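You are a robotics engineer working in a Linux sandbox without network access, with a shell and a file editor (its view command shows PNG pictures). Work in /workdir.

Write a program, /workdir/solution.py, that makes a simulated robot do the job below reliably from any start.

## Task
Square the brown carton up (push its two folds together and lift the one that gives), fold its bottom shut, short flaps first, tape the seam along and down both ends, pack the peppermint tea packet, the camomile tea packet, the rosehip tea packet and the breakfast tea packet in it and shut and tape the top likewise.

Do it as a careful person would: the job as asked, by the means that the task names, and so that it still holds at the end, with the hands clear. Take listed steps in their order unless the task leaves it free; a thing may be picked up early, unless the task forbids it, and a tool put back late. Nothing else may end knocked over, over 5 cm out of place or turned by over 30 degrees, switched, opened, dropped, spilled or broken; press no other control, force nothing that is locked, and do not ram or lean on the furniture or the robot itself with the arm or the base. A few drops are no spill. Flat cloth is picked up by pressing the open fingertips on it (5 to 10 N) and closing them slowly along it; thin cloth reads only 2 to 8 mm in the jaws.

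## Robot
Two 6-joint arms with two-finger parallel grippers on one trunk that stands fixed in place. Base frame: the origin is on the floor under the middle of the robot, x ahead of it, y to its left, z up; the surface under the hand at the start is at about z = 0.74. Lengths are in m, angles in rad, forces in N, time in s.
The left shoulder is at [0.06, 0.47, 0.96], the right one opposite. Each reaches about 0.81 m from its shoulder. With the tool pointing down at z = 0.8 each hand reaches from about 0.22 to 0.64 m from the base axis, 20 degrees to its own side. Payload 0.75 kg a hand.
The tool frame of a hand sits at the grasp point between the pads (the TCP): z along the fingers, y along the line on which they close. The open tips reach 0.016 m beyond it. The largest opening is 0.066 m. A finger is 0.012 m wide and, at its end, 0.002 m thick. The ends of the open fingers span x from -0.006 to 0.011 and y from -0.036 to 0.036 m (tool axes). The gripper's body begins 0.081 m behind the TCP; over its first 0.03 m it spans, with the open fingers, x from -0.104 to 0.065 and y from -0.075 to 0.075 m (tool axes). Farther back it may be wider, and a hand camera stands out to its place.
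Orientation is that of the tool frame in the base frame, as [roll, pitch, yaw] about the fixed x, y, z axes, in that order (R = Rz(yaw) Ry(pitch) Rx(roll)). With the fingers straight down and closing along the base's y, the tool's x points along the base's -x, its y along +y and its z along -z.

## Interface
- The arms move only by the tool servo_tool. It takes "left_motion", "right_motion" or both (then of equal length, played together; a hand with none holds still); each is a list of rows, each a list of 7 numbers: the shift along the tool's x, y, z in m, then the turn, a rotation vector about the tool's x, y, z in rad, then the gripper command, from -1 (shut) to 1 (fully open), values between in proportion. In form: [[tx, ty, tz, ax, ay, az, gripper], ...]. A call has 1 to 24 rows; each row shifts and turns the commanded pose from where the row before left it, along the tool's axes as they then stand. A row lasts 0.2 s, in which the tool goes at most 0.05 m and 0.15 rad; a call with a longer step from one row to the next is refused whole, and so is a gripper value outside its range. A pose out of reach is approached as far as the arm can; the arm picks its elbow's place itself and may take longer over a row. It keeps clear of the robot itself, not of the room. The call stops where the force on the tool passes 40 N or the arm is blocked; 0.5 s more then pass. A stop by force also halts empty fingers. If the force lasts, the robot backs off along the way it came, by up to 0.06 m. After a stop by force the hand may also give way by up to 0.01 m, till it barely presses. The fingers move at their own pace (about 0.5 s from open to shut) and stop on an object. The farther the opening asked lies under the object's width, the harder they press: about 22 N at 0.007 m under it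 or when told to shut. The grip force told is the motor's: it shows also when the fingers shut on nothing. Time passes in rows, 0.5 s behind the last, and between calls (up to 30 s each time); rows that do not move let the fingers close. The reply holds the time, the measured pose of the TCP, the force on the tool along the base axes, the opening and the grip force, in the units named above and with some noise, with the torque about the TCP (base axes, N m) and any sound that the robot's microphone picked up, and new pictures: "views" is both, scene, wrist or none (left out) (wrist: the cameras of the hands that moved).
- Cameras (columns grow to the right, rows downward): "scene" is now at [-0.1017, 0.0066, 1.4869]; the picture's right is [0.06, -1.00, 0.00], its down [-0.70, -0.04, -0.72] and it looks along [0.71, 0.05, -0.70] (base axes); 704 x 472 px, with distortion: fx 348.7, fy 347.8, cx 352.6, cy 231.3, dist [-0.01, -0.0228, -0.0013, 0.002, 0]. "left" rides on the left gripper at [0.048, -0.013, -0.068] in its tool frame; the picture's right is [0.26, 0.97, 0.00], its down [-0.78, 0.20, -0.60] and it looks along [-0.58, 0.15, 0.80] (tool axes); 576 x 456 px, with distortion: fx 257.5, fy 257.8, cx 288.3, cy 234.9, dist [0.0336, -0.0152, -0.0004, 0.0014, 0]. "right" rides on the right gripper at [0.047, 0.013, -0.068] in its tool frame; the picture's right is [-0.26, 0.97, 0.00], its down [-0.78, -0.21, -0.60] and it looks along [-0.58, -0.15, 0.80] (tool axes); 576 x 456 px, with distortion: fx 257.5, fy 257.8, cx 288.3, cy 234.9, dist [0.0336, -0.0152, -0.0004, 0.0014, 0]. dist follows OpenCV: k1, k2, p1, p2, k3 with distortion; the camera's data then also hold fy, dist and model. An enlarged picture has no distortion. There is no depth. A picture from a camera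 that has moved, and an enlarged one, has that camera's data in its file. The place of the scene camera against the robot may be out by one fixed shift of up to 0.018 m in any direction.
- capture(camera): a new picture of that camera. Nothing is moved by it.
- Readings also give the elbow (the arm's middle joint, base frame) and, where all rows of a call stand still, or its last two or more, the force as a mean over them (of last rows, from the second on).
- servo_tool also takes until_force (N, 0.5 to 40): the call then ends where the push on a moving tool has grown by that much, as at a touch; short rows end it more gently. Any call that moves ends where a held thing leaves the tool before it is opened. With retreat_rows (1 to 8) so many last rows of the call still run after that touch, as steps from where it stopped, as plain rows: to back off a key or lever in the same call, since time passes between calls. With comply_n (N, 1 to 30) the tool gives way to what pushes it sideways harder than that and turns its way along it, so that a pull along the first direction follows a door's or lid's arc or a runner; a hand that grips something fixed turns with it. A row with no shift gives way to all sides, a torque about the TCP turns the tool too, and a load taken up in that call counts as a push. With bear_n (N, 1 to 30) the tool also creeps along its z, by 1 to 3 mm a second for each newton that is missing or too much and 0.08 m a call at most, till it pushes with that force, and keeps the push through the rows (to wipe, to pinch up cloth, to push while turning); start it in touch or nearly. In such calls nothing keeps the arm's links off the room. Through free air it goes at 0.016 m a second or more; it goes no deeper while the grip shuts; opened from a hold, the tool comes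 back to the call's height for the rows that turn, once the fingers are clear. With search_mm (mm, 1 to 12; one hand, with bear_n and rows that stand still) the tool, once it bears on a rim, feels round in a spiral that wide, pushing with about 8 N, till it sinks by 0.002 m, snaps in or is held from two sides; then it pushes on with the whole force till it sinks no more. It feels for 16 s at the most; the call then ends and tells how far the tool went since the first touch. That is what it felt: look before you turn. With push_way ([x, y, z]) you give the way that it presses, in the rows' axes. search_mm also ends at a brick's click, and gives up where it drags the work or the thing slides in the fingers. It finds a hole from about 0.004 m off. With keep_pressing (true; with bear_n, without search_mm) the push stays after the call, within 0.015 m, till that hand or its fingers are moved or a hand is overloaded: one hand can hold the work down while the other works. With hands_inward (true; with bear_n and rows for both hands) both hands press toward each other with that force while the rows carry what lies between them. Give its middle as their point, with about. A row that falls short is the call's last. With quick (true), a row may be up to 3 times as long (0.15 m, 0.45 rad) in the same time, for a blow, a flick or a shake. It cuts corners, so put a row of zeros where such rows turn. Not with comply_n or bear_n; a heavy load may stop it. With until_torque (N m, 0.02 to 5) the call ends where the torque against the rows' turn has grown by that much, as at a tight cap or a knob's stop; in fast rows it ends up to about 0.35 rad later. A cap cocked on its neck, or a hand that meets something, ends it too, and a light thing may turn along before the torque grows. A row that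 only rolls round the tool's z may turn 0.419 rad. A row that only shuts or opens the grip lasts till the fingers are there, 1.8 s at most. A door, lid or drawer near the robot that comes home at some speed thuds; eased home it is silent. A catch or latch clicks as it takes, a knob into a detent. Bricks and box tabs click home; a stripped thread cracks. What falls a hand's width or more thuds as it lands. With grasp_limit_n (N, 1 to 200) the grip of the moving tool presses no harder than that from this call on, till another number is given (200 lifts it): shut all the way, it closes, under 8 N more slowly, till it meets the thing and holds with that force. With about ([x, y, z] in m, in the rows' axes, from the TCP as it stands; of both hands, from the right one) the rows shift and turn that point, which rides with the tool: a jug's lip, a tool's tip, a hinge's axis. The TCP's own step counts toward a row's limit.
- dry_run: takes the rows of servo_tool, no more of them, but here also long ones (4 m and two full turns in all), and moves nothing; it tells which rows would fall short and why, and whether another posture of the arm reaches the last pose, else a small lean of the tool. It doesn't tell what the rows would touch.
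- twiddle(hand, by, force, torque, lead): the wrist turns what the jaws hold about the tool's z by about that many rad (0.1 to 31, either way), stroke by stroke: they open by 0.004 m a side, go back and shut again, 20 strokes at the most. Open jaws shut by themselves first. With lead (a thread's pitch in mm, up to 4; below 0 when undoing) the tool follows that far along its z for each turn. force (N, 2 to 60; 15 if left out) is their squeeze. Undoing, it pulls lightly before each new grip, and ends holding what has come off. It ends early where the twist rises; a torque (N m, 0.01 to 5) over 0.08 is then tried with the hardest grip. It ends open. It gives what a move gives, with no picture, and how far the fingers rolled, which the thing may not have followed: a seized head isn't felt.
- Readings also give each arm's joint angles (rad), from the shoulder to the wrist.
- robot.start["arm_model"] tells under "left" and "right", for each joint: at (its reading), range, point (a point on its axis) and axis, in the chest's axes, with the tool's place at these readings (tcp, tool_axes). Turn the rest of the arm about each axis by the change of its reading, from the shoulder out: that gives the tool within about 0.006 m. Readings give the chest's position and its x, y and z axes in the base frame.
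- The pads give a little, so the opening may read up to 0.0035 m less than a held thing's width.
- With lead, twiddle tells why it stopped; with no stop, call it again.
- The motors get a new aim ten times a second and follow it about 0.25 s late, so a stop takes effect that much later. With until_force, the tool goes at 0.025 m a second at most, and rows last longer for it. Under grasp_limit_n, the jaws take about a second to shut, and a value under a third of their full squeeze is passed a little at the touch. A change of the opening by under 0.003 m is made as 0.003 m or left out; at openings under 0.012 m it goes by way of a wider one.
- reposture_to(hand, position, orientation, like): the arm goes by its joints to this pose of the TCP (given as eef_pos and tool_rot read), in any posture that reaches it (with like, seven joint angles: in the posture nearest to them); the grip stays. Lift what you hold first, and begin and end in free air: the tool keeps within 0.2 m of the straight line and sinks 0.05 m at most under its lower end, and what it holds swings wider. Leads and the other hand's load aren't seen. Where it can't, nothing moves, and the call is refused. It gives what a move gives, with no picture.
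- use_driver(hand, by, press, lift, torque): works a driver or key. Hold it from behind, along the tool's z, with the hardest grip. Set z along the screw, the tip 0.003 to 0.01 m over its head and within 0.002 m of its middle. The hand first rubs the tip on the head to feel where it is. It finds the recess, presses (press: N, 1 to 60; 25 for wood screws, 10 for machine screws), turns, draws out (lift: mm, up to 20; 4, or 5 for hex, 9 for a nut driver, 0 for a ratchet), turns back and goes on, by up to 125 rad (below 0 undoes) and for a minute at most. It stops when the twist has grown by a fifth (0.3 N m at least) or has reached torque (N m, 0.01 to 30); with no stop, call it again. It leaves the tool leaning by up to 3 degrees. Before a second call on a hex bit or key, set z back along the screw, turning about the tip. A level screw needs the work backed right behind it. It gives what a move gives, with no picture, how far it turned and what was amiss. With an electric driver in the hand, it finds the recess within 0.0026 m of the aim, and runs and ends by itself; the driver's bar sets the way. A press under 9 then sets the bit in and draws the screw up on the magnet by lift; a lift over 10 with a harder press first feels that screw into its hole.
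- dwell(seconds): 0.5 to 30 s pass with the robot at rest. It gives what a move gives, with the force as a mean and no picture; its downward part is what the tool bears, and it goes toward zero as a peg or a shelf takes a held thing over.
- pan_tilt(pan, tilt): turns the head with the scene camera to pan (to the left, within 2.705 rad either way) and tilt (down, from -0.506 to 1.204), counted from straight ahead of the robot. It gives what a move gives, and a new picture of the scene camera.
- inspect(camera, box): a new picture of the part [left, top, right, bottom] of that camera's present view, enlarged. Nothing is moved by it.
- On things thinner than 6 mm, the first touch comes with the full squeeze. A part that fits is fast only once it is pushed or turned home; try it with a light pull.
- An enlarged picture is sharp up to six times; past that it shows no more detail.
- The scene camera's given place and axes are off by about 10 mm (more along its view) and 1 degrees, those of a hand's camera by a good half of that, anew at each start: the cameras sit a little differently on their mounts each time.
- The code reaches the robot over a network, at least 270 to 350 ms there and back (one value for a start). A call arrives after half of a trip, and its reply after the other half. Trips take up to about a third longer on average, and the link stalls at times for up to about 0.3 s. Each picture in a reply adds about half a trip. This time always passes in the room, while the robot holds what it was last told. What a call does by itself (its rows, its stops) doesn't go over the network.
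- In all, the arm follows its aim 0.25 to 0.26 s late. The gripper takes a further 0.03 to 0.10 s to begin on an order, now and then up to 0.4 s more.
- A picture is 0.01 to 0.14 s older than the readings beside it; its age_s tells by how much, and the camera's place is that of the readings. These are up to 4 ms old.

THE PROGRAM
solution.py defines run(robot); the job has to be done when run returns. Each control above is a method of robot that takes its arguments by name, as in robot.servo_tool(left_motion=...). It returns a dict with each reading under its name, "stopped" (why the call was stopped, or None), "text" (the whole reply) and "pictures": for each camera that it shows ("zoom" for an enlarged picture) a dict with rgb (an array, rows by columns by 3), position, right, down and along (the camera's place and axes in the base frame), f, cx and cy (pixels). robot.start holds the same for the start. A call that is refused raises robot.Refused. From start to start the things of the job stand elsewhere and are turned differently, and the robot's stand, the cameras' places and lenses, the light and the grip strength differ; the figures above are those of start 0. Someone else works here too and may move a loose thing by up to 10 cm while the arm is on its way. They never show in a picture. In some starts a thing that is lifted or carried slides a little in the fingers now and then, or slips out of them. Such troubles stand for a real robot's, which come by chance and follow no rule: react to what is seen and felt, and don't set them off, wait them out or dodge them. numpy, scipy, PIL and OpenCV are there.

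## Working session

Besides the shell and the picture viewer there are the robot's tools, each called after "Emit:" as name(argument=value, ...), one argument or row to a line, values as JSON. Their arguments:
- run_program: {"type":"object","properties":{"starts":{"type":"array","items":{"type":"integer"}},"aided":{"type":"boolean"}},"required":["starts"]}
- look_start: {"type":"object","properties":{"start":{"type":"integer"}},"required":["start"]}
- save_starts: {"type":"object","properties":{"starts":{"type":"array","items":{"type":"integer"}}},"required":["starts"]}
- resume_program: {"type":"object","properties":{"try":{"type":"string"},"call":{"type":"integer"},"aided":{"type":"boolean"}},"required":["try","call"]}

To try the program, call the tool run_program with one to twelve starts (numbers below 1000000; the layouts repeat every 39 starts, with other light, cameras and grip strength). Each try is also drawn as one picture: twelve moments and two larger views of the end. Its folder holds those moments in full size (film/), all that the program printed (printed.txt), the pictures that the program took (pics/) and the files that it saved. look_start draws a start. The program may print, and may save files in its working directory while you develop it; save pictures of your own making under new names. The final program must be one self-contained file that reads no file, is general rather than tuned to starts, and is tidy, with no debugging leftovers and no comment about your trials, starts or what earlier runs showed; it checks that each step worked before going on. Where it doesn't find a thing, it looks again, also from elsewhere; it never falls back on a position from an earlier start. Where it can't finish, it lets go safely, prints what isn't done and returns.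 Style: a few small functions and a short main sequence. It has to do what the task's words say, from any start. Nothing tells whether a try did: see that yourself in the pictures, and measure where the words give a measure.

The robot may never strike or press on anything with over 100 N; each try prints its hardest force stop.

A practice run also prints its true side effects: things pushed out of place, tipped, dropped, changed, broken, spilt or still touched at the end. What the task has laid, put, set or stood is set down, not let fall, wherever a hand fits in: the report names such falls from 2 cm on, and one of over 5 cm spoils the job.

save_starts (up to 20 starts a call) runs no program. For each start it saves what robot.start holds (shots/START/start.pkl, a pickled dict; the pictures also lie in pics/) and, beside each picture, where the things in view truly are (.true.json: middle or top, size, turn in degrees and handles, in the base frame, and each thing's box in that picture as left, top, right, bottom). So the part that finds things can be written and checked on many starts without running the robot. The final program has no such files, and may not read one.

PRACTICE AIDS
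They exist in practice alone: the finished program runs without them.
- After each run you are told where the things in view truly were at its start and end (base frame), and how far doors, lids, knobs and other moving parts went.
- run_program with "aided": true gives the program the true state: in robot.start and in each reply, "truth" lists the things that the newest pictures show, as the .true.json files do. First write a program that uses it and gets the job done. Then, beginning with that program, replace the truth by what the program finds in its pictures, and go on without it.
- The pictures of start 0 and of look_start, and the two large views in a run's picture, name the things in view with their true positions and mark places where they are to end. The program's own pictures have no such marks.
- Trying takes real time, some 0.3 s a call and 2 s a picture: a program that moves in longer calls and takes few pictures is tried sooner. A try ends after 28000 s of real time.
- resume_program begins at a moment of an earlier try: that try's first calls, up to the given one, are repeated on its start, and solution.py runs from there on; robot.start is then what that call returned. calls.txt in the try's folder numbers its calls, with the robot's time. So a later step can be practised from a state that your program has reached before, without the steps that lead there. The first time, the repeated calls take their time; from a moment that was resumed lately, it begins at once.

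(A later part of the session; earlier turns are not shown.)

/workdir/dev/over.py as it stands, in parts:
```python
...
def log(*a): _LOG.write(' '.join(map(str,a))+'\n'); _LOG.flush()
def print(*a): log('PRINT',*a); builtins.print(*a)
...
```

View /tmp/m.png

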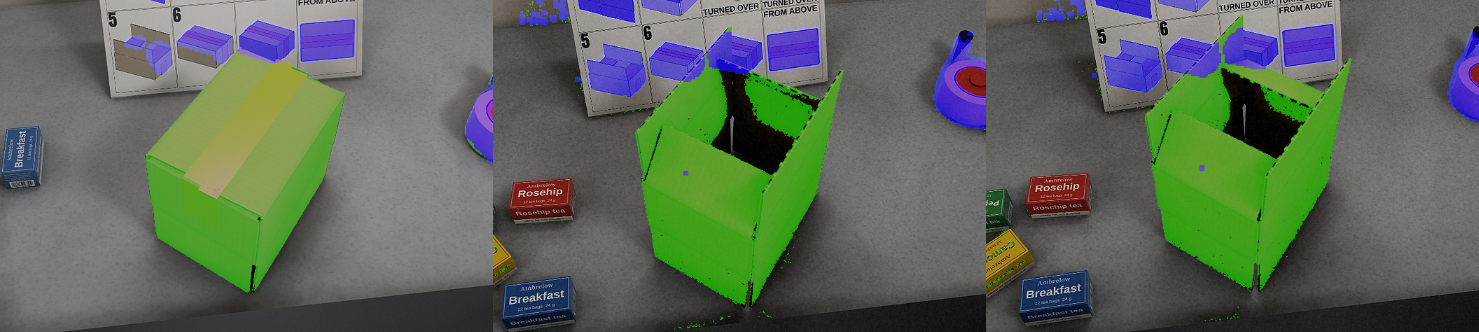

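```bash
cd /workdir && (python3 dev/bench_fit2.py '074*' '072*' | tail -30 | cut -c1-150; N=2 python3 dev/bench_fit.py '074*' '072*' '071*' | grep -v bw10 | cut -c1-150) > /tmp/bench.txt 2>&1; cat /tmp/bench.txt
```

```text
072_start12 29 packet ((380.0, 315.0, 116.0), '', (380.0, 315.0, 116.0)) [999   0   0   0   0]
072_start12 49 packet ((380.0, 314.0, 116.0), '', (380.0, 314.0, 116.0)) [999   0   0   0   0]
072_start12 91 packet ((380.0, 316.0, 115.0), '', (380.0, 316.0, 115.0)) [999   0   0   0   0]
072_start12 217 packet ((381.0, 316.0, 115.0), '', (381.0, 316.0, 115.0)) [999   0   0   0   0]
072_start12 243 packet ((380.0, 315.0, 115.0), '', (380.0, 315.0, 115.0)) [999   0   0   0   0]
072_start12 275 packet ((489.0, 431.0, 92.0), '', (489.0, 431.0, 92.0)) [999   0   0   0   0]
072_start12 302 packet ((488.0, 431.0, 92.0), '', (488.0, 431.0, 92.0)) [999   0   0   0   0]
gun 96 [-0.01 -0.01  0.    1.5 ] [0.39 0.33 0.28 0.06]
lying_carton 99 [0.04 0.06 0.01 0.96] [0.35 0.45 0.32 0.1 ]
packet 289 [ 0.01 -0.    0.01  0.42] [0.37 0.34 0.41 0.02]
multiprocessing.pool.RemoteTraceback: 
"""
Traceback (most recent call last):
  File "/workdir/dev/bench_fit.py", line 24, in one
    try: b,v=bench_for(r,c)
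             ~~~~~~~~~^^^^^
  File "/workdir/dev/bench_fit.py", line 13, in bench_for
    b=Bench.__new__(Bench); b.__dict__.update(state(r)); v=zview(r,c)
                                              ~~~~~^^^
  File "<string>", line 9, in state
EOFError: Ran out of input
"""

The above exception was the direct cause of the following exception:

Traceback (most recent call last):
  File "/workdir/dev/bench_fit.py", line 36, in <module>
    for case,out in p.imap(one,C):
                    ~~~~~~^^^^^^^
EOFError: Ran out of input
```

```bash
cd /workdir && cat > tools/wedge.sh <<'E'
for f in runs/$1_start*/log.txt; do awk -v f=${f:5:12} '/=== (8|17) seal/{s=$2; n=0} s&&/w=66/&&/ r:/&&n==0&&/ l:/{n=1; next} n>=1&&n<=4&&/^\[/{ if(n==1||n>=3){m=$0; sub(/^.* e=/,"e=",m); gsub(/box [0-9]+,-?[0-9]+,[0-9]+,|,t90| (bw|lw|rw)[0-9]+| w=[0-9]+/,"",m); if(s==17) gsub(/ [a-z]b[0-9]+/,"",m); o=o" ;"m}; n++; if(n==5){print f,s,o; o=""; s=0}}' $f; done | cut -c1-210 | sed 's/_start/_/; s/\.0//g; s/ | / /g'
E
bash tools/wedge.sh 074; f=runs/074_start113/log.txt; n=$(grep -n -m1 "PRINT begin" $f | cut -d: -f1); sed -n "$((n-8)),$((n+42))p" $f | cut -c1-170
```

```text
074_101 8  ;e=1,-3,-1 F=1,0,5 141 bb2 ft2 lb101 rb98 ;e=-2,-1,1 F=-3,4,5 141 bb2 fb77 lb101 rb99 ;e=3,3,-1 F=1,2,12 141 bb2 fb91 lb101 rb99
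074_101 17  ;e=4,-3,0 F=4,1,0 -35 lt93 rt102 ;e=-1,3,-3 F=-3,7,6 -35 ft79 lt92 rt101 ;e=5,4,-2 F=-1,6,12 -35 ft90 lt92 rt101
074_102 8  ;e=2,-5,-2 F=1,-1,2 142 lb104 rb94 ;e=-4,-1,-1 F=-5,6,4 142 fb79 lb104 rb95 ;e=4,3,-1 F=1,3,11 142 fb91 lb104 rb95
074_102 17  ;e=3,-3,1 F=6,3,1 -34 lt92 rt101 ;e=-2,0,-2 F=-4,7,6 -34 ft79 lt92 rt100 ;e=3,2,-2 F=-2,6,10 -34 ft90 lt91 rt100
074_108 8  ;e=2,-5,-1 F=1,-2,6 141 lb101 rb98 ;e=-3,-0,1 F=-3,5,5 141 fb78 lb100 rb99 ;e=1,1,0 F=-1,4,15 141 bb2 fb91 lb100 rb100
074_108 17  ;e=4,-5,-1 F=7,2,2 -35 lt94 rt103 ;e=-3,1,-2 F=-5,7,6 -35 ft79 lt94 rt102 ;e=3,3,-2 F=-1,5,11 -35 ft90 lt93 rt102
074_112 8  ;e=3,-4,-2 F=4,0,1 142 bb2 lb104 rb96 ;e=-2,-1,-0 F=-3,5,5 142 fb78 lb104 rb96 ;e=2,1,-1 F=0,2,12 142 fb91 lb104 rb96
074_112 17  ;e=5,-4,0 F=6,4,2 -35 lt92 rt101 ;e=-2,1,-1 F=-4,7,5 -35 ft77 lt91 rt100 ;e=1,1,-2 F=-1,3,10 -35 ft90 lt91 rt100
074_113 8  ;e=3,-4,1 F=3,-0,4 140 lb102 rb96 ;e=-5,0,-3 F=-4,7,4 140 fb79 lb102 rb97 ;e=4,3,-1 F=2,2,12 140 fb91 lb102 rb97
074_113 17  ;e=4,-4,-0 F=6,2,2 -36,t91 lt93 rt103 ;e=-0,1,-1 F=-3,6,6 -37,t91 ft78 lt92 rt103 ;e=5,3,-1 F=-2,6,10 -37,t91 ft90 lt91 rt102
074_114 8  ;e=4,-3,2 F=4,2,8 143 lb102 rb97 ;e=-1,-1,2 F=-3,5,6 142 bb2 fb78 lb101 rb98 ;e=3,2,0 F=2,1,12 142 bb2 fb91 lb101 rb98
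074_114 17  ;e=4,-5,-0 F=6,3,4 -35 lt93 rt102 ;e=-3,0,-2 F=-4,6,4 -35 ft78 lt93 rt102 ;e=4,4,-1 F=-3,6,12 -35 ft90 lt93 rt102
074_115 8  ;e=6,-4,0 F=5,2,4 145 bt-2 ft5 lb103 rb96 ;e=-2,-1,3 F=-4,4,4 145 fb77 ft4 lb101 rb97 ;e=3,3,-0 F=1,0,13 145 fb91 ft4 lb101 rb97
074_116 8  ;e=4,-3,1 F=5,1,5 141 lb102 rb93 ;e=-1,0,0 F=-4,6,6 141 fb78 lb103 rb95 ;e=3,2,-1 F=0,2,13 141 fb91 lb103 rb95
074_116 17  ;e=3,-4,-1 F=5,1,1 -34 lt94 rt102 ;e=-1,1,-1 F=-4,6,6 -34 ft78 lt94 rt102 ;e=3,5,-3 F=-2,6,12 -35 ft90 lt93 rt101
074_117 8  ;e=0,-3,0 F=1,-0,5 142 lb102 rb95 ;e=-1,0,1 F=-4,5,5 142 fb77 lb103 rb96 ;e=3,4,-2 F=2,2,12 142 fb91 lb103 rb96
074_117 17  ;e=4,-3,-1 F=6,2,2 -35 lt92 rt101 ;e=-2,1,-4 F=-3,7,6 -35 ft79 lt92 rt101 ;e=3,3,-4 F=-2,5,10 -35 ft90 lt92 rt101
074_118 8  ;e=2,-4,1 F=2,-1,6 139 lb102 rb96 ;e=-1,-1,3 F=-2,3,5 139 fb76 lb100 rb97 ;e=4,1,-0 F=1,3,13 139 fb91 lb100 rb97
074_118 17  ;e=5,-6,-0 F=6,3,2 -36 lt90 rt102 ;e=-2,-0,-1 F=-5,6,5 -36 ft78 lt90 rt101 ;e=4,2,-2 F=-2,6,13 -36 ft90 lt90 rt101
074_15/ 8  ;e=-0,-1,0 F=4,4,4 142 lb102 rb95 ;e=-2,1,1 F=-5,6,4 142 fb77 lb102 rb95 ;e=2,3,-2 F=2,0,10 142 fb91 lb102 rb95
074_15/ 17  ;e=4,-3,-0 F=5,2,3 -34 lt93 rt101 ;e=1,1,-2 F=-3,7,6 -34 ft78 lt93 rt101 ;e=3,1,-3 F=-5,8,12 -34 ft90 lt93 rt101
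074_30/ 8  ;e=5,-4,0 F=6,3,5 142 lb102 rb92 ;e=-3,-1,1 F=-3,4,6 142 fb77 lb102 rb93 ;e=2,3,-0 F=0,3,12 142 fb91 lb102 rb93
074_30/ 17  ;e=5,-3,0 F=6,3,2 -34 lt91 rt101 ;e=-2,1,-1 F=-4,6,6 -34 ft77 lt91 rt101 ;e=4,3,-4 F=-4,6,11 -34 ft90 lt91 rt101
[164] see carton  377,-120,-39 (90, 90, 90, 90)  box 422,-67,864,140.0,t90 bb90 bt2 bw93 fb89 lb90 lw87 rb90 rw87
[165] see gun  504,-600,35  true 497,-607,35.0 
[169] L1327/1314/1283/910/894 r:485,-633,773 e=-0,0,1 w=43 F=-3,1,2 | bb90 bt2 bw93 fb89 lb90 lw87
[171] L1327/1314/1283/910/894 r:486,-635,748 e=1,-2,1 w=43 F=-3,2,2 
[174] L1327/1314/1283/910/896 r:487,-635,749 e=2,-2,2 w=22 F=-2,1,3 
[175] L1327/1314/1283/913 r:486,-632,834 e=0,2,-3 w=22 F=4,-3,-8 
   [176] >> ['stopped in row 7 (right hand): the held thing left the tool; the commanded pose is now the measured one']
[176] L1327/1316 SWEEP right cross=False dq=[-0.549  0.219  0.432  0.437 -0.36   1.753] to [-0.087  0.091  1.439  0.671  1.327 -0.997]
PRINT begin strip: a move was stopped: stopped in row 7 (right hand): the held thing left the tool; the commanded pose is now the measured one
[177] L1327/1414 r:652,-486,961 e=5,-2,10 w=0 F=1,-0,-3 | bb89 bt2 bw93 fb88 lb90 lw87
[178] L1327/1423 r:520,-610,929 e=4,-0,6 w=0 F=0,-1,-1 | bb89 bt2 bw93 fb87 lb90 lw87
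[179] L1327/1424 r:446,-659,1020 e=1,-0,8 w=0 F=0,0,-4 | bb88 bt2 bw93 fb87 lb90 lw87
[182] L1327/1312 l:307,-85,917 e=-1,-1,3 w=0 F=-4,4,7 | bb88 bw93 fb87 lb90 lw87
[183] see carton  378,-122,-39 (90, 90, 90, 90)  box 423,-67,864,140.0,t90 bb88 bw93 fb87 lb90 lw87 rb90 rw87
[184] see gun  512,-638,64  true 504,-646,64.0 
[187] L1327/1314/1283/910/894 r:513,-674,774 e=1,1,2 w=43 F=0,-1,2 
[189] L1327/1314/1283/910/894 r:512,-676,749 e=1,-0,2 w=43 F=0,-1,2 | bb89 bw93 fb87 lb90 lw87
[192] L1327/1314/1283/910/896 r:512,-675,748 e=1,0,1 w=22 F=-0,-0,3 
[193] L1327/1314/1283/913 r:512,-674,834 e=0,1,-3 w=22 F=1,-0,-8 
[196] held gun -8,0,7 [-0.  -5.3 -0. ] ('true c', '-0,-1,8', 'h', '0,-2,7')
   [198] >> ['heard: rip']
   [199] >> ['heard: rip']
[199] L1327/1320/1243 r:476,-202,939 e=-1,-1,-4 w=22 F=3,1,-6 | box 422,-64,864,141.0,t90 bb89 bw93 fb87 lb90 rb90 rw87
ROLLED (-0.13, 0.028, 0, 1) (131,5,29 t-0 w21.8)RR
   [200] >> ['heard: rip, rip, rip']
[200] L1327/1320/1243 r:397,-137,928 e=-4,4,2 w=22 F=5,4,5 | box 423,-64,864,141.0,t90 bb89 bw93 fb89 lb90 rb90 rw87
ROLLED (-0.03, 0.012, 10, 0, 1.5, 7) (27,5,19 t10 w21.8)RRR
[201] L1331 l:395,-55,917 e=-0,3,0 w=0 F=-0,3,10 | box 422,-64,864,141.0,t90 bb90 bw93 fb89 lb90 lw87 rb90 rw87
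   [202] >> ['heard: rip, rip, rip, rip']
[203] L1332/1243 r:269,-26,895 e=-0,-0,6 w=22 F=0,-1,-2 | box 422,-64,864,141.0,t90 bb89 bw93 fb89 lb90 lw87 rb90 rw87
ROLLED (0.145, -0.025, 60) (-140,16,-15 t61 w21.8)RRRR
[204] L1333/1333/1243 r:283,-40,892 e=-6,2,-3 w=22 F=-6,12,-5 | box 426,-62,864,144.0,t90 bb89 bw93 fb89 lb90 lw87 rb90 rw87
ROLLED (0.1245, -0.025, 60, -2.6, -2, 1.0) (-129,17,-21 t62 w22.0)
[205] L1333/1333/1243 r:287,-42,899 e=-5,2,-0 w=22 F=-2,-4,-4 
ROLLED (0.1245, -0.025, 60, -3.9000000000000004, -3, 1.5) (-127,18,-18 t62 w22.3)
[206] L1333/1333/1243 r:289,-44,903 e=-5,1,0 w=23 F=-2,-5,-4 
ROLLED (0.1245, -0.025, 60, -5.2, -4, 2.0) (-128,14,-18 t61 w22.7)
   [207] >> ['heard: snap']
[208] L1334/1243 r:379,-123,983 e=2,-2,-1 w=22 F=-4,-4,-8 | box 430,-59,864,148.0,t90 bb89 bw93 fb89 lb90 lw87 rb90 rw87
ROLLED (0, 0.07, 0) (-15,0,69 t-1 w22.0)
[209] L1335 r:350,-272,1003 e=3,-0,-1 w=22 F=4,2,-2 
[210] L1336 l:356,10,1026 e=1,-1,9 w=0 F=5,-4,-2 | box 429,-58,864,148.0,t90 bb89 bw93 fb89 lb90 lw87 rb90 rw87
[214] L1338/1302 r:516,-674,756 e=3,-0,6 w=22 F=-0,-0,0 | box 429,-58,864,148.0,t90 
[216] L1338/1304 r:515,-674,747 e=3,-1,3 w=43 F=-5,4,2 
[217] L1338/1305 r:513,-673,832 e=1,1,-2 w=43 F=2,-1,-4 
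[219] see carton  396,-120,-31 (88, 45, 88, 45)  box 429,-58,864,148.0,t90 bb89 bw93
[220] TAPE seam True 17 12 14 20 26 33 37 42 47 50 53 63
[220] TAPE near False 10 2 2
TROUBLE at [1573, 1445, 26]
PRINT seal: the tape does not cover the seam and both ends
[221] L1414 l:293,547,1066 e=-1,1,0 w=0 F=2,-1,-1 r:293,-545,1069 e=-1,-0,1 w=43 F=-0,1,-3 | box 429,-58,864,148.0,t90 bb89 bw93
```

```bash
cd /workdir && cat > tools/lat.py <<'E'
import glob,re,sys,numpy as np
R=[]
for f in sorted(g for p in sys.argv[1:] for g in glob.glob(f'/workdir/runs/{p}*/log.txt')):
    cur=None
    for l in open(f):
        if m:=re.search(r'see carton +(-?\d+),(-?\d+),(-?\d+) .* box (-?\d+),(-?\d+),(\d+),(-?[\d.]+)',l):
            x,y,w,X,Y,Z,W=map(float,m.groups()); W=(W+90)%180-90; n=np.array([-np.sin(np.radians(W)),np.cos(np.radians(W))]); be=(np.array([x-X,y-Y])@n+76,w-W,Z>830)
        if m:=re.search(r'held gun (-?\d+),-?\d+,(-?\d+) \[ *\S+ +(\S+)',l): cur=dict(f=f[14:-8],a=int(m[1]),c=int(m[2]),d=float(m[3]),y=[],r=[],be=be); R.append(cur)
        if cur and (m:=re.match(r'ROLLED \(.*?\) \((-?\d+),(-?\d+),(-?\d+) t\S+ w(\S+)\)(R*)',l)): cur['y'].append(int(m[2])); cur['r'].append(len(m[5]))
        if cur and 'TAPE near' in l and 'ok' not in cur: cur['ok']='True' in l
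R=[r for r in R if len(r['y'])>3]
for r in sorted(R,key=lambda r:r['d']): print(r['f'].replace('start',''),'BT'[not r['be'][2]],f"box{r['be'][0]:.0f},{r['be'][1]:.0f}",r['a'],r['c'],r['d'],*r['y'][:-1],'R'*r['r'][-2],'' if r.get('ok') else 'BAD')
A=np.array([[1,r['d'],r['be'][2]] for r in R])
for k in range(4):
    y=np.array([r['y'][k] for r in R]); c=np.linalg.lstsq(A,y,rcond=None)[0]; print(k,c.round(2),(y-A@c).std().round(1))
E
python3 tools/lat.py 072 074; grep -n "380,315" runs/072_start12/log.txt | head -2; grep -m3 BAD runs/072_start12/log.txt; grep -c BAD runs/074*/log.txt runs/072*/log.txt | grep -v ":0"
```

```text
072_12 T box-3,0 -7 10 -10.6 7 8 15 15 12 R 
072_12 B box-2,0 -8 8 -10.1 3 3 12 11 R 
074_113 T box4,1 -11 10 -10.1 14 13 18 15 13 11 R 
072_14 B box2,1 -7 8 -9.8 3 2 4 7 R 
074_115 B box-4,1 -8 8 -9.4 6 2 3 6 R 
072_27 B box-3,0 -7 9 -8.7 4 2 9 6 R 
072_33 B box4,1 -6 8 -8.7 7 7 11 12 R 
074_108 B box-2,0 -6 9 -8.7 10 7 14 13 R 
072_27 T box-3,1 -7 9 -8.4 7 5 12 12 R 
074_114 T box-8,0 -5 10 -8.3 7 9 12 10 R 
072_1 T box-3,1 0 11 -8.2 10 8 14 11 10 9 R 
074_108 T box-4,0 -6 8 -8.0 7 5 11 10 R 
074_112 B box-2,2 -6 7 -7.7 4 -2 4 2 R 
074_112 T box-2,1 -3 5 -7.6 2 -1 6 4 R 
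072_1 B box-1,2 -4 6 -7.5 7 1 4 5 R 
074_15 T box-2,0 -7 5 -7.5 8 6 15 12 R 
074_15 B box-2,1 -7 6 -7.4 7 7 11 12 R 
072_15 B box-2,0 -7 5 -7.1 10 9 15 14 15 13  
074_113 B box5,1 -8 7 -6.8 3 1 6 5 R 
072_14 T box1,2 -2 7 -6.6 0 -1 7 5 R 
072_20 B box3,2 -7 8 -6.6 6 5 10 12 R 
072_15 T box-3,0 -6 5 -6.3 11 11 17 11 11 R 
074_114 B box-6,1 -4 7 -5.5 7 7 16 15 15 12  
074_113 B box5,1 -8 7 -5.3 5 5 16 17 18 14  BAD
072_20 T box1,1 -4 6 -4.9 5 5 13 14 R 
072_26 B box4,1 -3 4 -1.2 -1 0 3 -1 -2 -10  
072_25 T box2,2 -2 5 -1.1 1 -3 4 4 4 3 R 
072_25 B box2,2 -4 5 -1.0 3 -2 2 2 -1 1  
074_118 T box-1,1 -3 4 -1.0 -1 -6 3 0 2 -1 R 
074_117 T box3,1 -2 5 -0.9 -5 -7 3 -2 -4 -6 R 
074_116 T box-2,0 -3 4 -0.8 -4 -5 3 1 3 3 R 
074_117 B box3,1 -3 4 -0.8 -2 -3 4 -5 -9 -10  
072_26 T box3,1 -2 3 -0.7 -4 -5 0 -1 -3 -4  BAD
074_118 B box-1,2 -5 4 -0.7 0 -3 5 2 R 
072_30 B box-2,0 -4 4 -0.6 -4 -3 3 0 -1 -5 R 
072_30 T box-3,0 -2 4 -0.6 -5 -8 1 -7 -8 -10  
074_116 B box-3,2 -3 2 -0.4 3 0 4 -1 R 
074_30 T box-3,0 -5 4 -0.4 -2 -6 1 0 0 -2  
074_102 B box-3,1 -2 3 -0.3 4 1 7 6 R 
074_30 B box-2,1 -4 4 -0.3 2 -1 4 0 -1 -5 R 
074_101 T box-1,1 -4 2 -0.1 -3 -4 3 1 R 
074_101 B box-1,2 -2 1 -0.0 3 1 1 0 R 
074_102 T box-3,0 -2 2 0.1 -2 -3 3 1 R 
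072_35 B box1,2 -3 3 0.3 5 -2 2 -1 R 
072_38 B box-3,1 3 0 0.4 2 -1 2 2 R 
072_33 T box2,1 -3 -1 1.0 -5 -7 0 -3 -2 -3 R 
072_26 T box2,1 -4 -2 1.5 -3 -7 1 0 -2 1 R 
072_35 T box0,2 -1 0 1.5 0 -3 0 1 R 
0 [-1.36 -0.87  1.29] 3.1
1 [-3.7  -1.01  0.81] 3.4
2 [ 3.17 -1.01 -0.9 ] 3.6
3 [ 0.31 -1.22 -0.2 ] 3.9
8:[29] see packet ('camomile tea',) 380,315,116  true 383,313,-64.0 
146:[243] see packet ('camomile tea',) 380,315,115  true 383,313,-64.0 
[29] BAD sight (None, array([  0.378,   0.312, 115.636])) in=1.00 plain=0.00 ring=0.36 edge=0
[44] BAD sight (None, array([  0.384,   0.178, 175.284])) in=1.00 plain=0.00 ring=0.30 edge=181
[47] BAD sight (None, array([  0.378,   0.312, 115.488])) in=1.00 plain=0.00 ring=0.36 edge=0
runs/074_start114/log.txt:1
runs/074_start15/log.txt:1
runs/074_start30/log.txt:1
runs/072_start1/log.txt:2
runs/072_start12/log.txt:18
runs/072_start15/log.txt:2
runs/072_start25/log.txt:1
runs/072_start27/log.txt:1
runs/072_start30/log.txt:2
runs/072_start33/log.txt:2
runs/072_start35/log.txt:1
runs/072_start38/log.txt:1
```

```bash
cd /workdir && wc -l src/*.py && cat src/a_base.py src/b_rig.py
```

```text
  230 src/a_base.py
  142 src/b_rig.py
  264 src/c_vision.py
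  184 src/d_things.py
  662 src/e_steps.py
 1482 total
"""Squares up a flat carton, shuts and tapes its bottom, packs four tea packets, shuts and tapes its top."""
import re
from collections import namedtuple
from contextlib import suppress
from itertools import chain, groupby, product

import cv2
import numpy as np
from scipy.optimize import least_squares, minimize
from scipy.spatial.transform import Rotation

X, Y, Z = np.eye(3)
TABLE = 0.74


class Trouble(Exception):
    """A step did not work."""


class Refusal(Trouble):
    """The robot refused a call."""


def require(condition, complaint):
    if not condition:
        raise Trouble(complaint)


# ---------------------------------------------------------------- poses (4 x 4 matrices)

def unit(v):
    return np.asarray(v, float) / np.linalg.norm(v)


def pose(place=(0, 0, 0), axes=np.eye(3)):
    T = np.eye(4)
    T[:3, :3], T[:3, 3] = axes, place
    return T


def shift(x=0.0, y=0.0, z=0.0):
    return pose((x, y, z))


def turn(axis, degrees):
    return pose(axes=Rotation.from_rotvec(unit(axis) * np.radians(degrees)).as_matrix())


def turned_about(point, axis, degrees):
    return pose(point) @ turn(axis, degrees) @ inv(pose(point))


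def from_six(v):
    return pose(v[:3], Rotation.from_rotvec(v[3:6]).as_matrix())


def to_six(T):
    return np.r_[T[:3, 3], Rotation.from_matrix(T[:3, :3]).as_rotvec()]


def inv(T):
    return pose(-T[:3, :3].T @ T[:3, 3], T[:3, :3].T)


def apply(T, points):
    return np.asarray(points) @ T[:3, :3].T + T[:3, 3]


def between(A, B, part):
    return A @ from_six(to_six(inv(A) @ B) * part)


def steps_needed(A, B, step, angle):
    change = to_six(inv(A) @ B)
    return max(1, int(np.ceil(max(np.linalg.norm(change[:3]) / step, np.linalg.norm(change[3:]) / angle))))


def pointing(place, along, closing):
    """Hand pose with the fingers along one direction, closing as nearly as they can along another."""
    z = unit(along)
    y = unit(closing - z * (z @ closing))
    return pose(place, np.c_[np.cross(y, z), y, z])


def lean(toward, degrees):
    """The downward direction, tilted toward a level one."""
    return unit(toward) * np.sin(np.radians(degrees)) - Z * np.cos(np.radians(degrees))


def heading(degrees):
    return turn(Z, degrees)[:3, 0]


def yaw_of(T):
    return np.degrees(np.arctan2(T[1, 0], T[0, 0]))


# ---------------------------------------------------------------- arms

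LINKS = np.array([[0, 0, 0], [0.0596, 0, 0.3], [0, 0, 0.2], [0, 0, 0.1], [0, 0, 0.1048], [0, 0, 0.095]])
MASSES = np.array([0, 0.8, 0.5, 0.4, 0.55, 0.2])
LOWEST = np.array([-3.054, -1.815, 0.035, -3.054, -1.833, -3.054])
HIGHEST = np.array([3.054, 1.222, 3.107, 3.054, 2.199, 3.054])
STIFFNESS = np.array([85, 280, 250, 48, 72, 10.0])        # N m per rad
SAG = np.radians([0, 0.148, 0.15, 1.2, 0.45, 0])          # rad per N m of the arm's own weight
FRICTION = np.radians([0.25, 0.5, 0.43, 0.15, 0.1, 0.38])  # rad by which a joint trails its command
TIPS = shift(z=0.016)
SHUT, OPEN, EMPTY = -1.0, 1.0, (0.0, np.zeros(3))
REST = np.array([-0.3, -0.4, 1.9, 0.0, 1.6, 0.0])

# A goal of an arm's working frame, the gripper command to give on arrival, and the force to put on the world there.
Goal = namedtuple("Goal", "pose grip push", defaults=(None, np.zeros(3)))


def as_goals(goals):
    return [goal if isinstance(goal, Goal) else Goal(goal) for goal in goals]


def opening(width):
    """The gripper command for a width."""
    return min(OPEN, width / 0.033 - 1)


def spin(axis, angle):
    c, s = np.cos(angle), np.sin(angle)
    return np.array([[c, 0, s], [0, 1, 0], [-s, 0, c]] if axis == 1 else [[c, -s, 0], [s, c, 0], [0, 0, 1]])


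class Arm:
    """Kinematics of one arm, the errors of its joint readings, and what it was last told."""

    def __init__(self, name, side):
        self.name, self.side = name, side
        self.shoulder = shift(0.06, 0.47 * side, 0.96)
        self.base = self.shoulder       # where the shoulder truly is
        self.offsets = np.zeros(6)      # true joint angles less the readings
        self.mount = None               # the camera in the tool frame
        self.frame = TIPS               # the working frame in the tool frame
        self.load = EMPTY               # weight held, and its middle in the working frame
        self.ways_back = []             # by which to put that back if a step fails
        self.joints = self.aim = None
        self.grip, self.push, self.drift = OPEN, np.zeros(3), np.zeros(6)

    def links(self, q):
        place, axes, points, hinges = self.base[:3, 3], self.base[:3, :3], [], []
        for axis, angle, link in zip((2, 1, 1, 2, 1, 2), q, LINKS):
            sign = 1 if axis == 1 else -self.side
            points.append(place)
            hinges.append(sign * axes[:, axis])
            axes = axes @ spin(axis, sign * angle)
            place = place + axes @ link
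        return pose(place, axes), np.array(points), np.array(hinges)

    def tool(self, q):
        return self.links(q)[0]

    def nominal(self, q):
        """The tool's pose as the robot reckons it."""
        return self.shoulder @ inv(self.base) @ self.tool(q)

    def postures(self, T):
        """The joint angles, within their limits, that put the working frame at T."""
        T = inv(self.base) @ T @ inv(self.frame)
        wrist = T[:3, 3] - T[:3, 2] * LINKS[4:, 2].sum()
        upper, crank, fore = np.linalg.norm(LINKS[1]), np.arctan2(*LINKS[1, ::2]), LINKS[2:4, 2].sum()
        cosine = (wrist @ wrist - upper ** 2 - fore ** 2) / (2 * upper * fore)
        if abs(cosine) > 0.985:
            return []
        bend, swing = np.arccos(cosine), np.arctan2(wrist[1], wrist[0])
        lift = np.arctan2(np.hypot(*wrist[:2]), wrist[2]) - np.arctan2(fore * np.sin(bend), upper + fore * cosine)
        M = (spin(2, swing) @ spin(1, lift + bend)).T @ T[:3, :3]
        found = [np.array([-self.side * swing, lift - crank, bend + crank,
                           -self.side * np.arctan2(f * M[1, 2], f * M[0, 2]), f * np.arccos(np.clip(M[2, 2], -1, 1)),
                           -self.side * np.arctan2(f * M[2, 1], -f * M[2, 0])]) for f in (1, -1)]
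        return [q for q in found if self.leeway(q) > 0]

    def leeway(self, q):
        return np.minimum(q - self.offsets - LOWEST, HIGHEST + self.offsets - q).min() - 0.04

    def nearest(self, T, q):
        found = self.postures(T)
        require(found, f"the work is out of the {self.name} arm's reach")
        return min(found, key=lambda other: np.abs(other - q).max())

    def command(self):
        """The joint command under which the soft arm rests where it is meant to."""
        T, points, hinges = self.links(self.joints)
        work = T @ self.frame
        middles = (points + np.r_[points[1:], [T[:3, 3]]]) / 2
        own = [hinges[j] @ np.cross(MASSES[j:] @ (middles[j:] - points[j]), -9.81 * Z) for j in range(6)]
        moments = np.cross(work[:3, 3] - points, self.push) + np.cross(apply(work, self.load[1]) - points, self.load[0] * Z)
        return self.joints - self.offsets + (moments * hinges).sum(1) / STIFFNESS - SAG * own + FRICTION * self.drift

    def advance(self, q, push):
        """Take on the next joint angles and push, and return the pose to ask of the robot for them."""
        self.drift = np.clip(self.drift + (q - self.joints) / 0.001, -1, 1)
        self.joints, self.push = q, push
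        return self.nominal(self.command())

    @property
    def goal(self):
        return self.tool(self.joints) @ self.frame

    def ease(self, poses, q):
        """How far a way keeps the joints from limits, sudden turns and straightening; below 0 if it cannot be gone."""
        path = [q]
        try:
            for A, B in zip(poses, poses[1:] + poses[-1:]):
                for part in np.linspace(0, 1, steps_needed(A, B, 0.04, 0.13), endpoint=False):
                    path.append(self.nearest(between(A, B, part), path[-1]))
        except Trouble:
            return -1.0
        _, _, elbow, _, wrist, _ = np.abs(path).min(0)
        return min(self.leeway(path) - 0.01, elbow - 0.41, wrist - 0.12, 0.6 - np.abs(np.diff(path, axis=0)).max())

    def onward(self, choices):
        """Of several lists of goals, the first that the arm follows with ease from where it is."""
        return max(map(as_goals, choices), key=lambda goals: min(0.2, self.ease([self.goal, *(goal.pose for goal in goals)], self.joints)))

    def choose(self, choices):
        """Of several lists of goals, the first that the arm follows with ease, and the posture to begin it in."""
        best = 0.0, None
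        for goals in map(as_goals, choices):
            for q in sorted(self.postures(goals[0].pose), key=lambda q: -q[4]):
                best = max(best, (self.ease([goal.pose for goal in goals], q), (goals, q)), key=lambda entry: entry[0])
                if best[0] > 0.2:
                    return best[1]
        return best[1]


class Rig:
    """The robot, moved in true coordinates."""

    def __init__(self, robot):
        self.robot, self.reply, self.rips = robot, robot.start, 0
        self.left, self.right = self.arms = Arm("left", 1), Arm("right", -1)
        self.adopt()

    def call(self, control, **arguments):
        try:
            reply = getattr(self.robot, control)(**arguments)
        except self.robot.Refused as refusal:
            raise Refusal(f"{control} was refused: {refusal}")
        self.rips += len(re.findall(r"\brip\b", reply["text"]))
        if "left_eef_pos" in reply:
            self.reply = reply
        if reply.get("stopped") or "out of reach" in reply["text"]:
            self.adopt()
            raise Trouble(f"a move was stopped: {reply['stopped'] or 'out of reach'}")
        return reply

    def readings(self, arm):
        return np.delete(self.reply[arm.name + "_joint angles"], 2)

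    def where(self, arm):
        return arm.tool(self.readings(arm) + arm.offsets) @ arm.frame

    def miss(self, arm):
        return (self.where(arm) - arm.goal)[:3, 3]

    def width(self, arm):
        return self.reply[arm.name + "_width"]

    def holds(self, arm):
        return arm.grip == SHUT and self.width(arm) > 0.001

    def adopt(self):
        """Go on from where the arms stand."""
        for arm in self.arms:
            arm.joints, arm.aim, arm.push = self.readings(arm) + arm.offsets, arm.nominal(self.readings(arm)), np.zeros(3)

    def drive(self, states, views="none"):
        """Take the arms through lists of joint angles and pushes, keeping step."""
        rows = {arm: [] for arm in states}
        for moment in zip(*states.values()):
            aims = {arm: arm.advance(*state) for arm, state in zip(states, moment)}
            count = max(steps_needed(arm.aim, aim, 0.049, 0.147) for arm, aim in aims.items())
            for arm, aim in aims.items():
                stops = [between(arm.aim, aim, i / count) for i in range(count + 1)]
                rows[arm] += [[*to_six(inv(A) @ B).tolist(), float(arm.grip)] for A, B in zip(stops, stops[1:])]
                arm.aim = aim
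        for k in range(0, max(map(len, rows.values())), 24):
            self.call("servo_tool", views="none" if rows[arm][k + 24:] else views,
                      **{arm.name + "_motion": rows[arm][k:k + 24] for arm in states})

    def reposture(self, arm, q):
        """Have the robot itself turn the joints to new angles, and tell whether it did."""
        before = arm.joints, arm.aim
        arm.aim = arm.advance(q, np.zeros(3))
        try:
            self.call("reposture_to", hand=arm.name, position=arm.aim[:3, 3].tolist(), like=np.insert(arm.command(), 2, 0).tolist(),
                      orientation=Rotation.from_matrix(arm.aim[:3, :3]).as_euler("xyz").tolist())
        except Refusal:
            arm.joints, arm.aim = before
            return False
        return True

    def sweep(self, postures, views="none"):
        """Turn all joints to new angles: by rows, except where a wrist is nearly straight."""
        count = max(max(steps_needed(arm.tool(arm.joints), arm.tool(q), 0.04, 0.12), int(np.abs(q - arm.joints).max() / 0.11))
                    for arm, q in postures.items())
        ways = [(*arch(arm.joints, q, count), q) for arm, q in postures.items()]
        for straight, moments in groupby(zip(*ways), lambda moment: min(abs(q[4]) for q in moment) < 0.3):
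            stretches = dict(zip(postures, zip(*moments)))
            if not (straight and all(self.reposture(arm, stretch[-1]) for arm, stretch in stretches.items())):
                self.drive({arm: [(q, np.zeros(3)) for q in stretch] for arm, stretch in stretches.items()}, views)

    def rest(self, *arms):
        busy = [arm for arm in arms or self.arms if not np.allclose(arm.joints, REST)]
        if busy:
            self.sweep(dict.fromkeys(busy, REST))

    def reset(self, *arms):
        """Rest the arms, and bring the pose that the robot counts its rows from into line with the one counted here."""
        self.rest(*arms)
        for arm in arms:
            self.reposture(arm, REST)

    def approach(self, plans):
        """Bring each hand to the beginning of the first of its lists of goals that suits the arm, and return their rest."""
        chosen = {arm: arm.choose(choices) for arm, choices in plans.items()}
        require(all(chosen.values()), "the work is out of an arm's reach")
        for arm, (goals, _) in chosen.items():
            arm.grip = arm.grip if goals[0].grip is None else goals[0].grip
        self.sweep({arm: q for arm, (_, q) in chosen.items()})
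        return {arm: goals[1:] for arm, (goals, _) in chosen.items()}

    def go(self, arm, *goals, **options):
        self.move({arm: goals}, **options)

    def move(self, paths, part=slice(None), speed=0.045, tolerance=0.016):
        """Lead the working frames in straight lines through a part of their goals, and see that they get there."""
        moments = list(zip(*(as_goals(goals[part]) for goals in paths.values())))
        states = {arm: [(arm.joints, arm.push)] for arm in paths}
        for goals in moments:
            extend(states, goals, speed)
            grips = {arm: goal.grip for arm, goal in zip(paths, goals) if goal.grip not in (None, arm.grip)}
            if grips or goals is moments[-1]:
                self.drive({arm: way[1:] for arm, way in states.items()})
                states = {arm: way[-1:] for arm, way in states.items()}
                for arm in paths:
                    require(np.linalg.norm(self.miss(arm)) < tolerance, f"the {arm.name} hand is not where it was sent")
                for arm, grip in grips.items():
                    arm.grip = grip
                if grips:
                    self.drive({arm: states[arm] * 3 for arm in grips})


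def arch(start, end, count):
    """Even steps between two postures, with the upper arm raised on the way the more, the farther the wrist turns."""
    steps = np.linspace(start, end, count + 1)
    steps[:, 1] -= 0.1 * min(np.abs(end - start)[3:].sum(), 3.5) * np.sin(np.linspace(0, np.pi, count + 1))
    return steps[1:]


def extend(states, goals, speed):
    """Add a straight way to each arm's states: at the given speed where a hand pushes, else faster and with a pause."""
    starts = [Goal(arm.tool(way[-1][0]) @ arm.frame, None, way[-1][1]) for arm, way in states.items()]
    pushing = any(np.any(goal.push) for goal in (*starts, *goals))

    def rows(speed):
        return max(max(steps_needed(start.pose, goal.pose, speed * 0.2, 0.1), int(np.linalg.norm(goal.push - start.push) / 3))
                   for start, goal in zip(starts, goals))

    count = rows(speed) if pushing else max(rows(0.13), min(rows(speed), 4))
    for (arm, way), start, goal in zip(states.items(), starts, goals):
        for part in np.minimum(1, np.arange(1, count + 2 - pushing) / count):
            q = arm.nearest(between(start.pose, goal.pose, part), way[-1][0])
            require(np.abs(q - way[-1][0]).max() < 0.7, f"the {arm.name} wrist would have to flip over")
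            way.append((q, start.push + (goal.push - start.push) * part))
```

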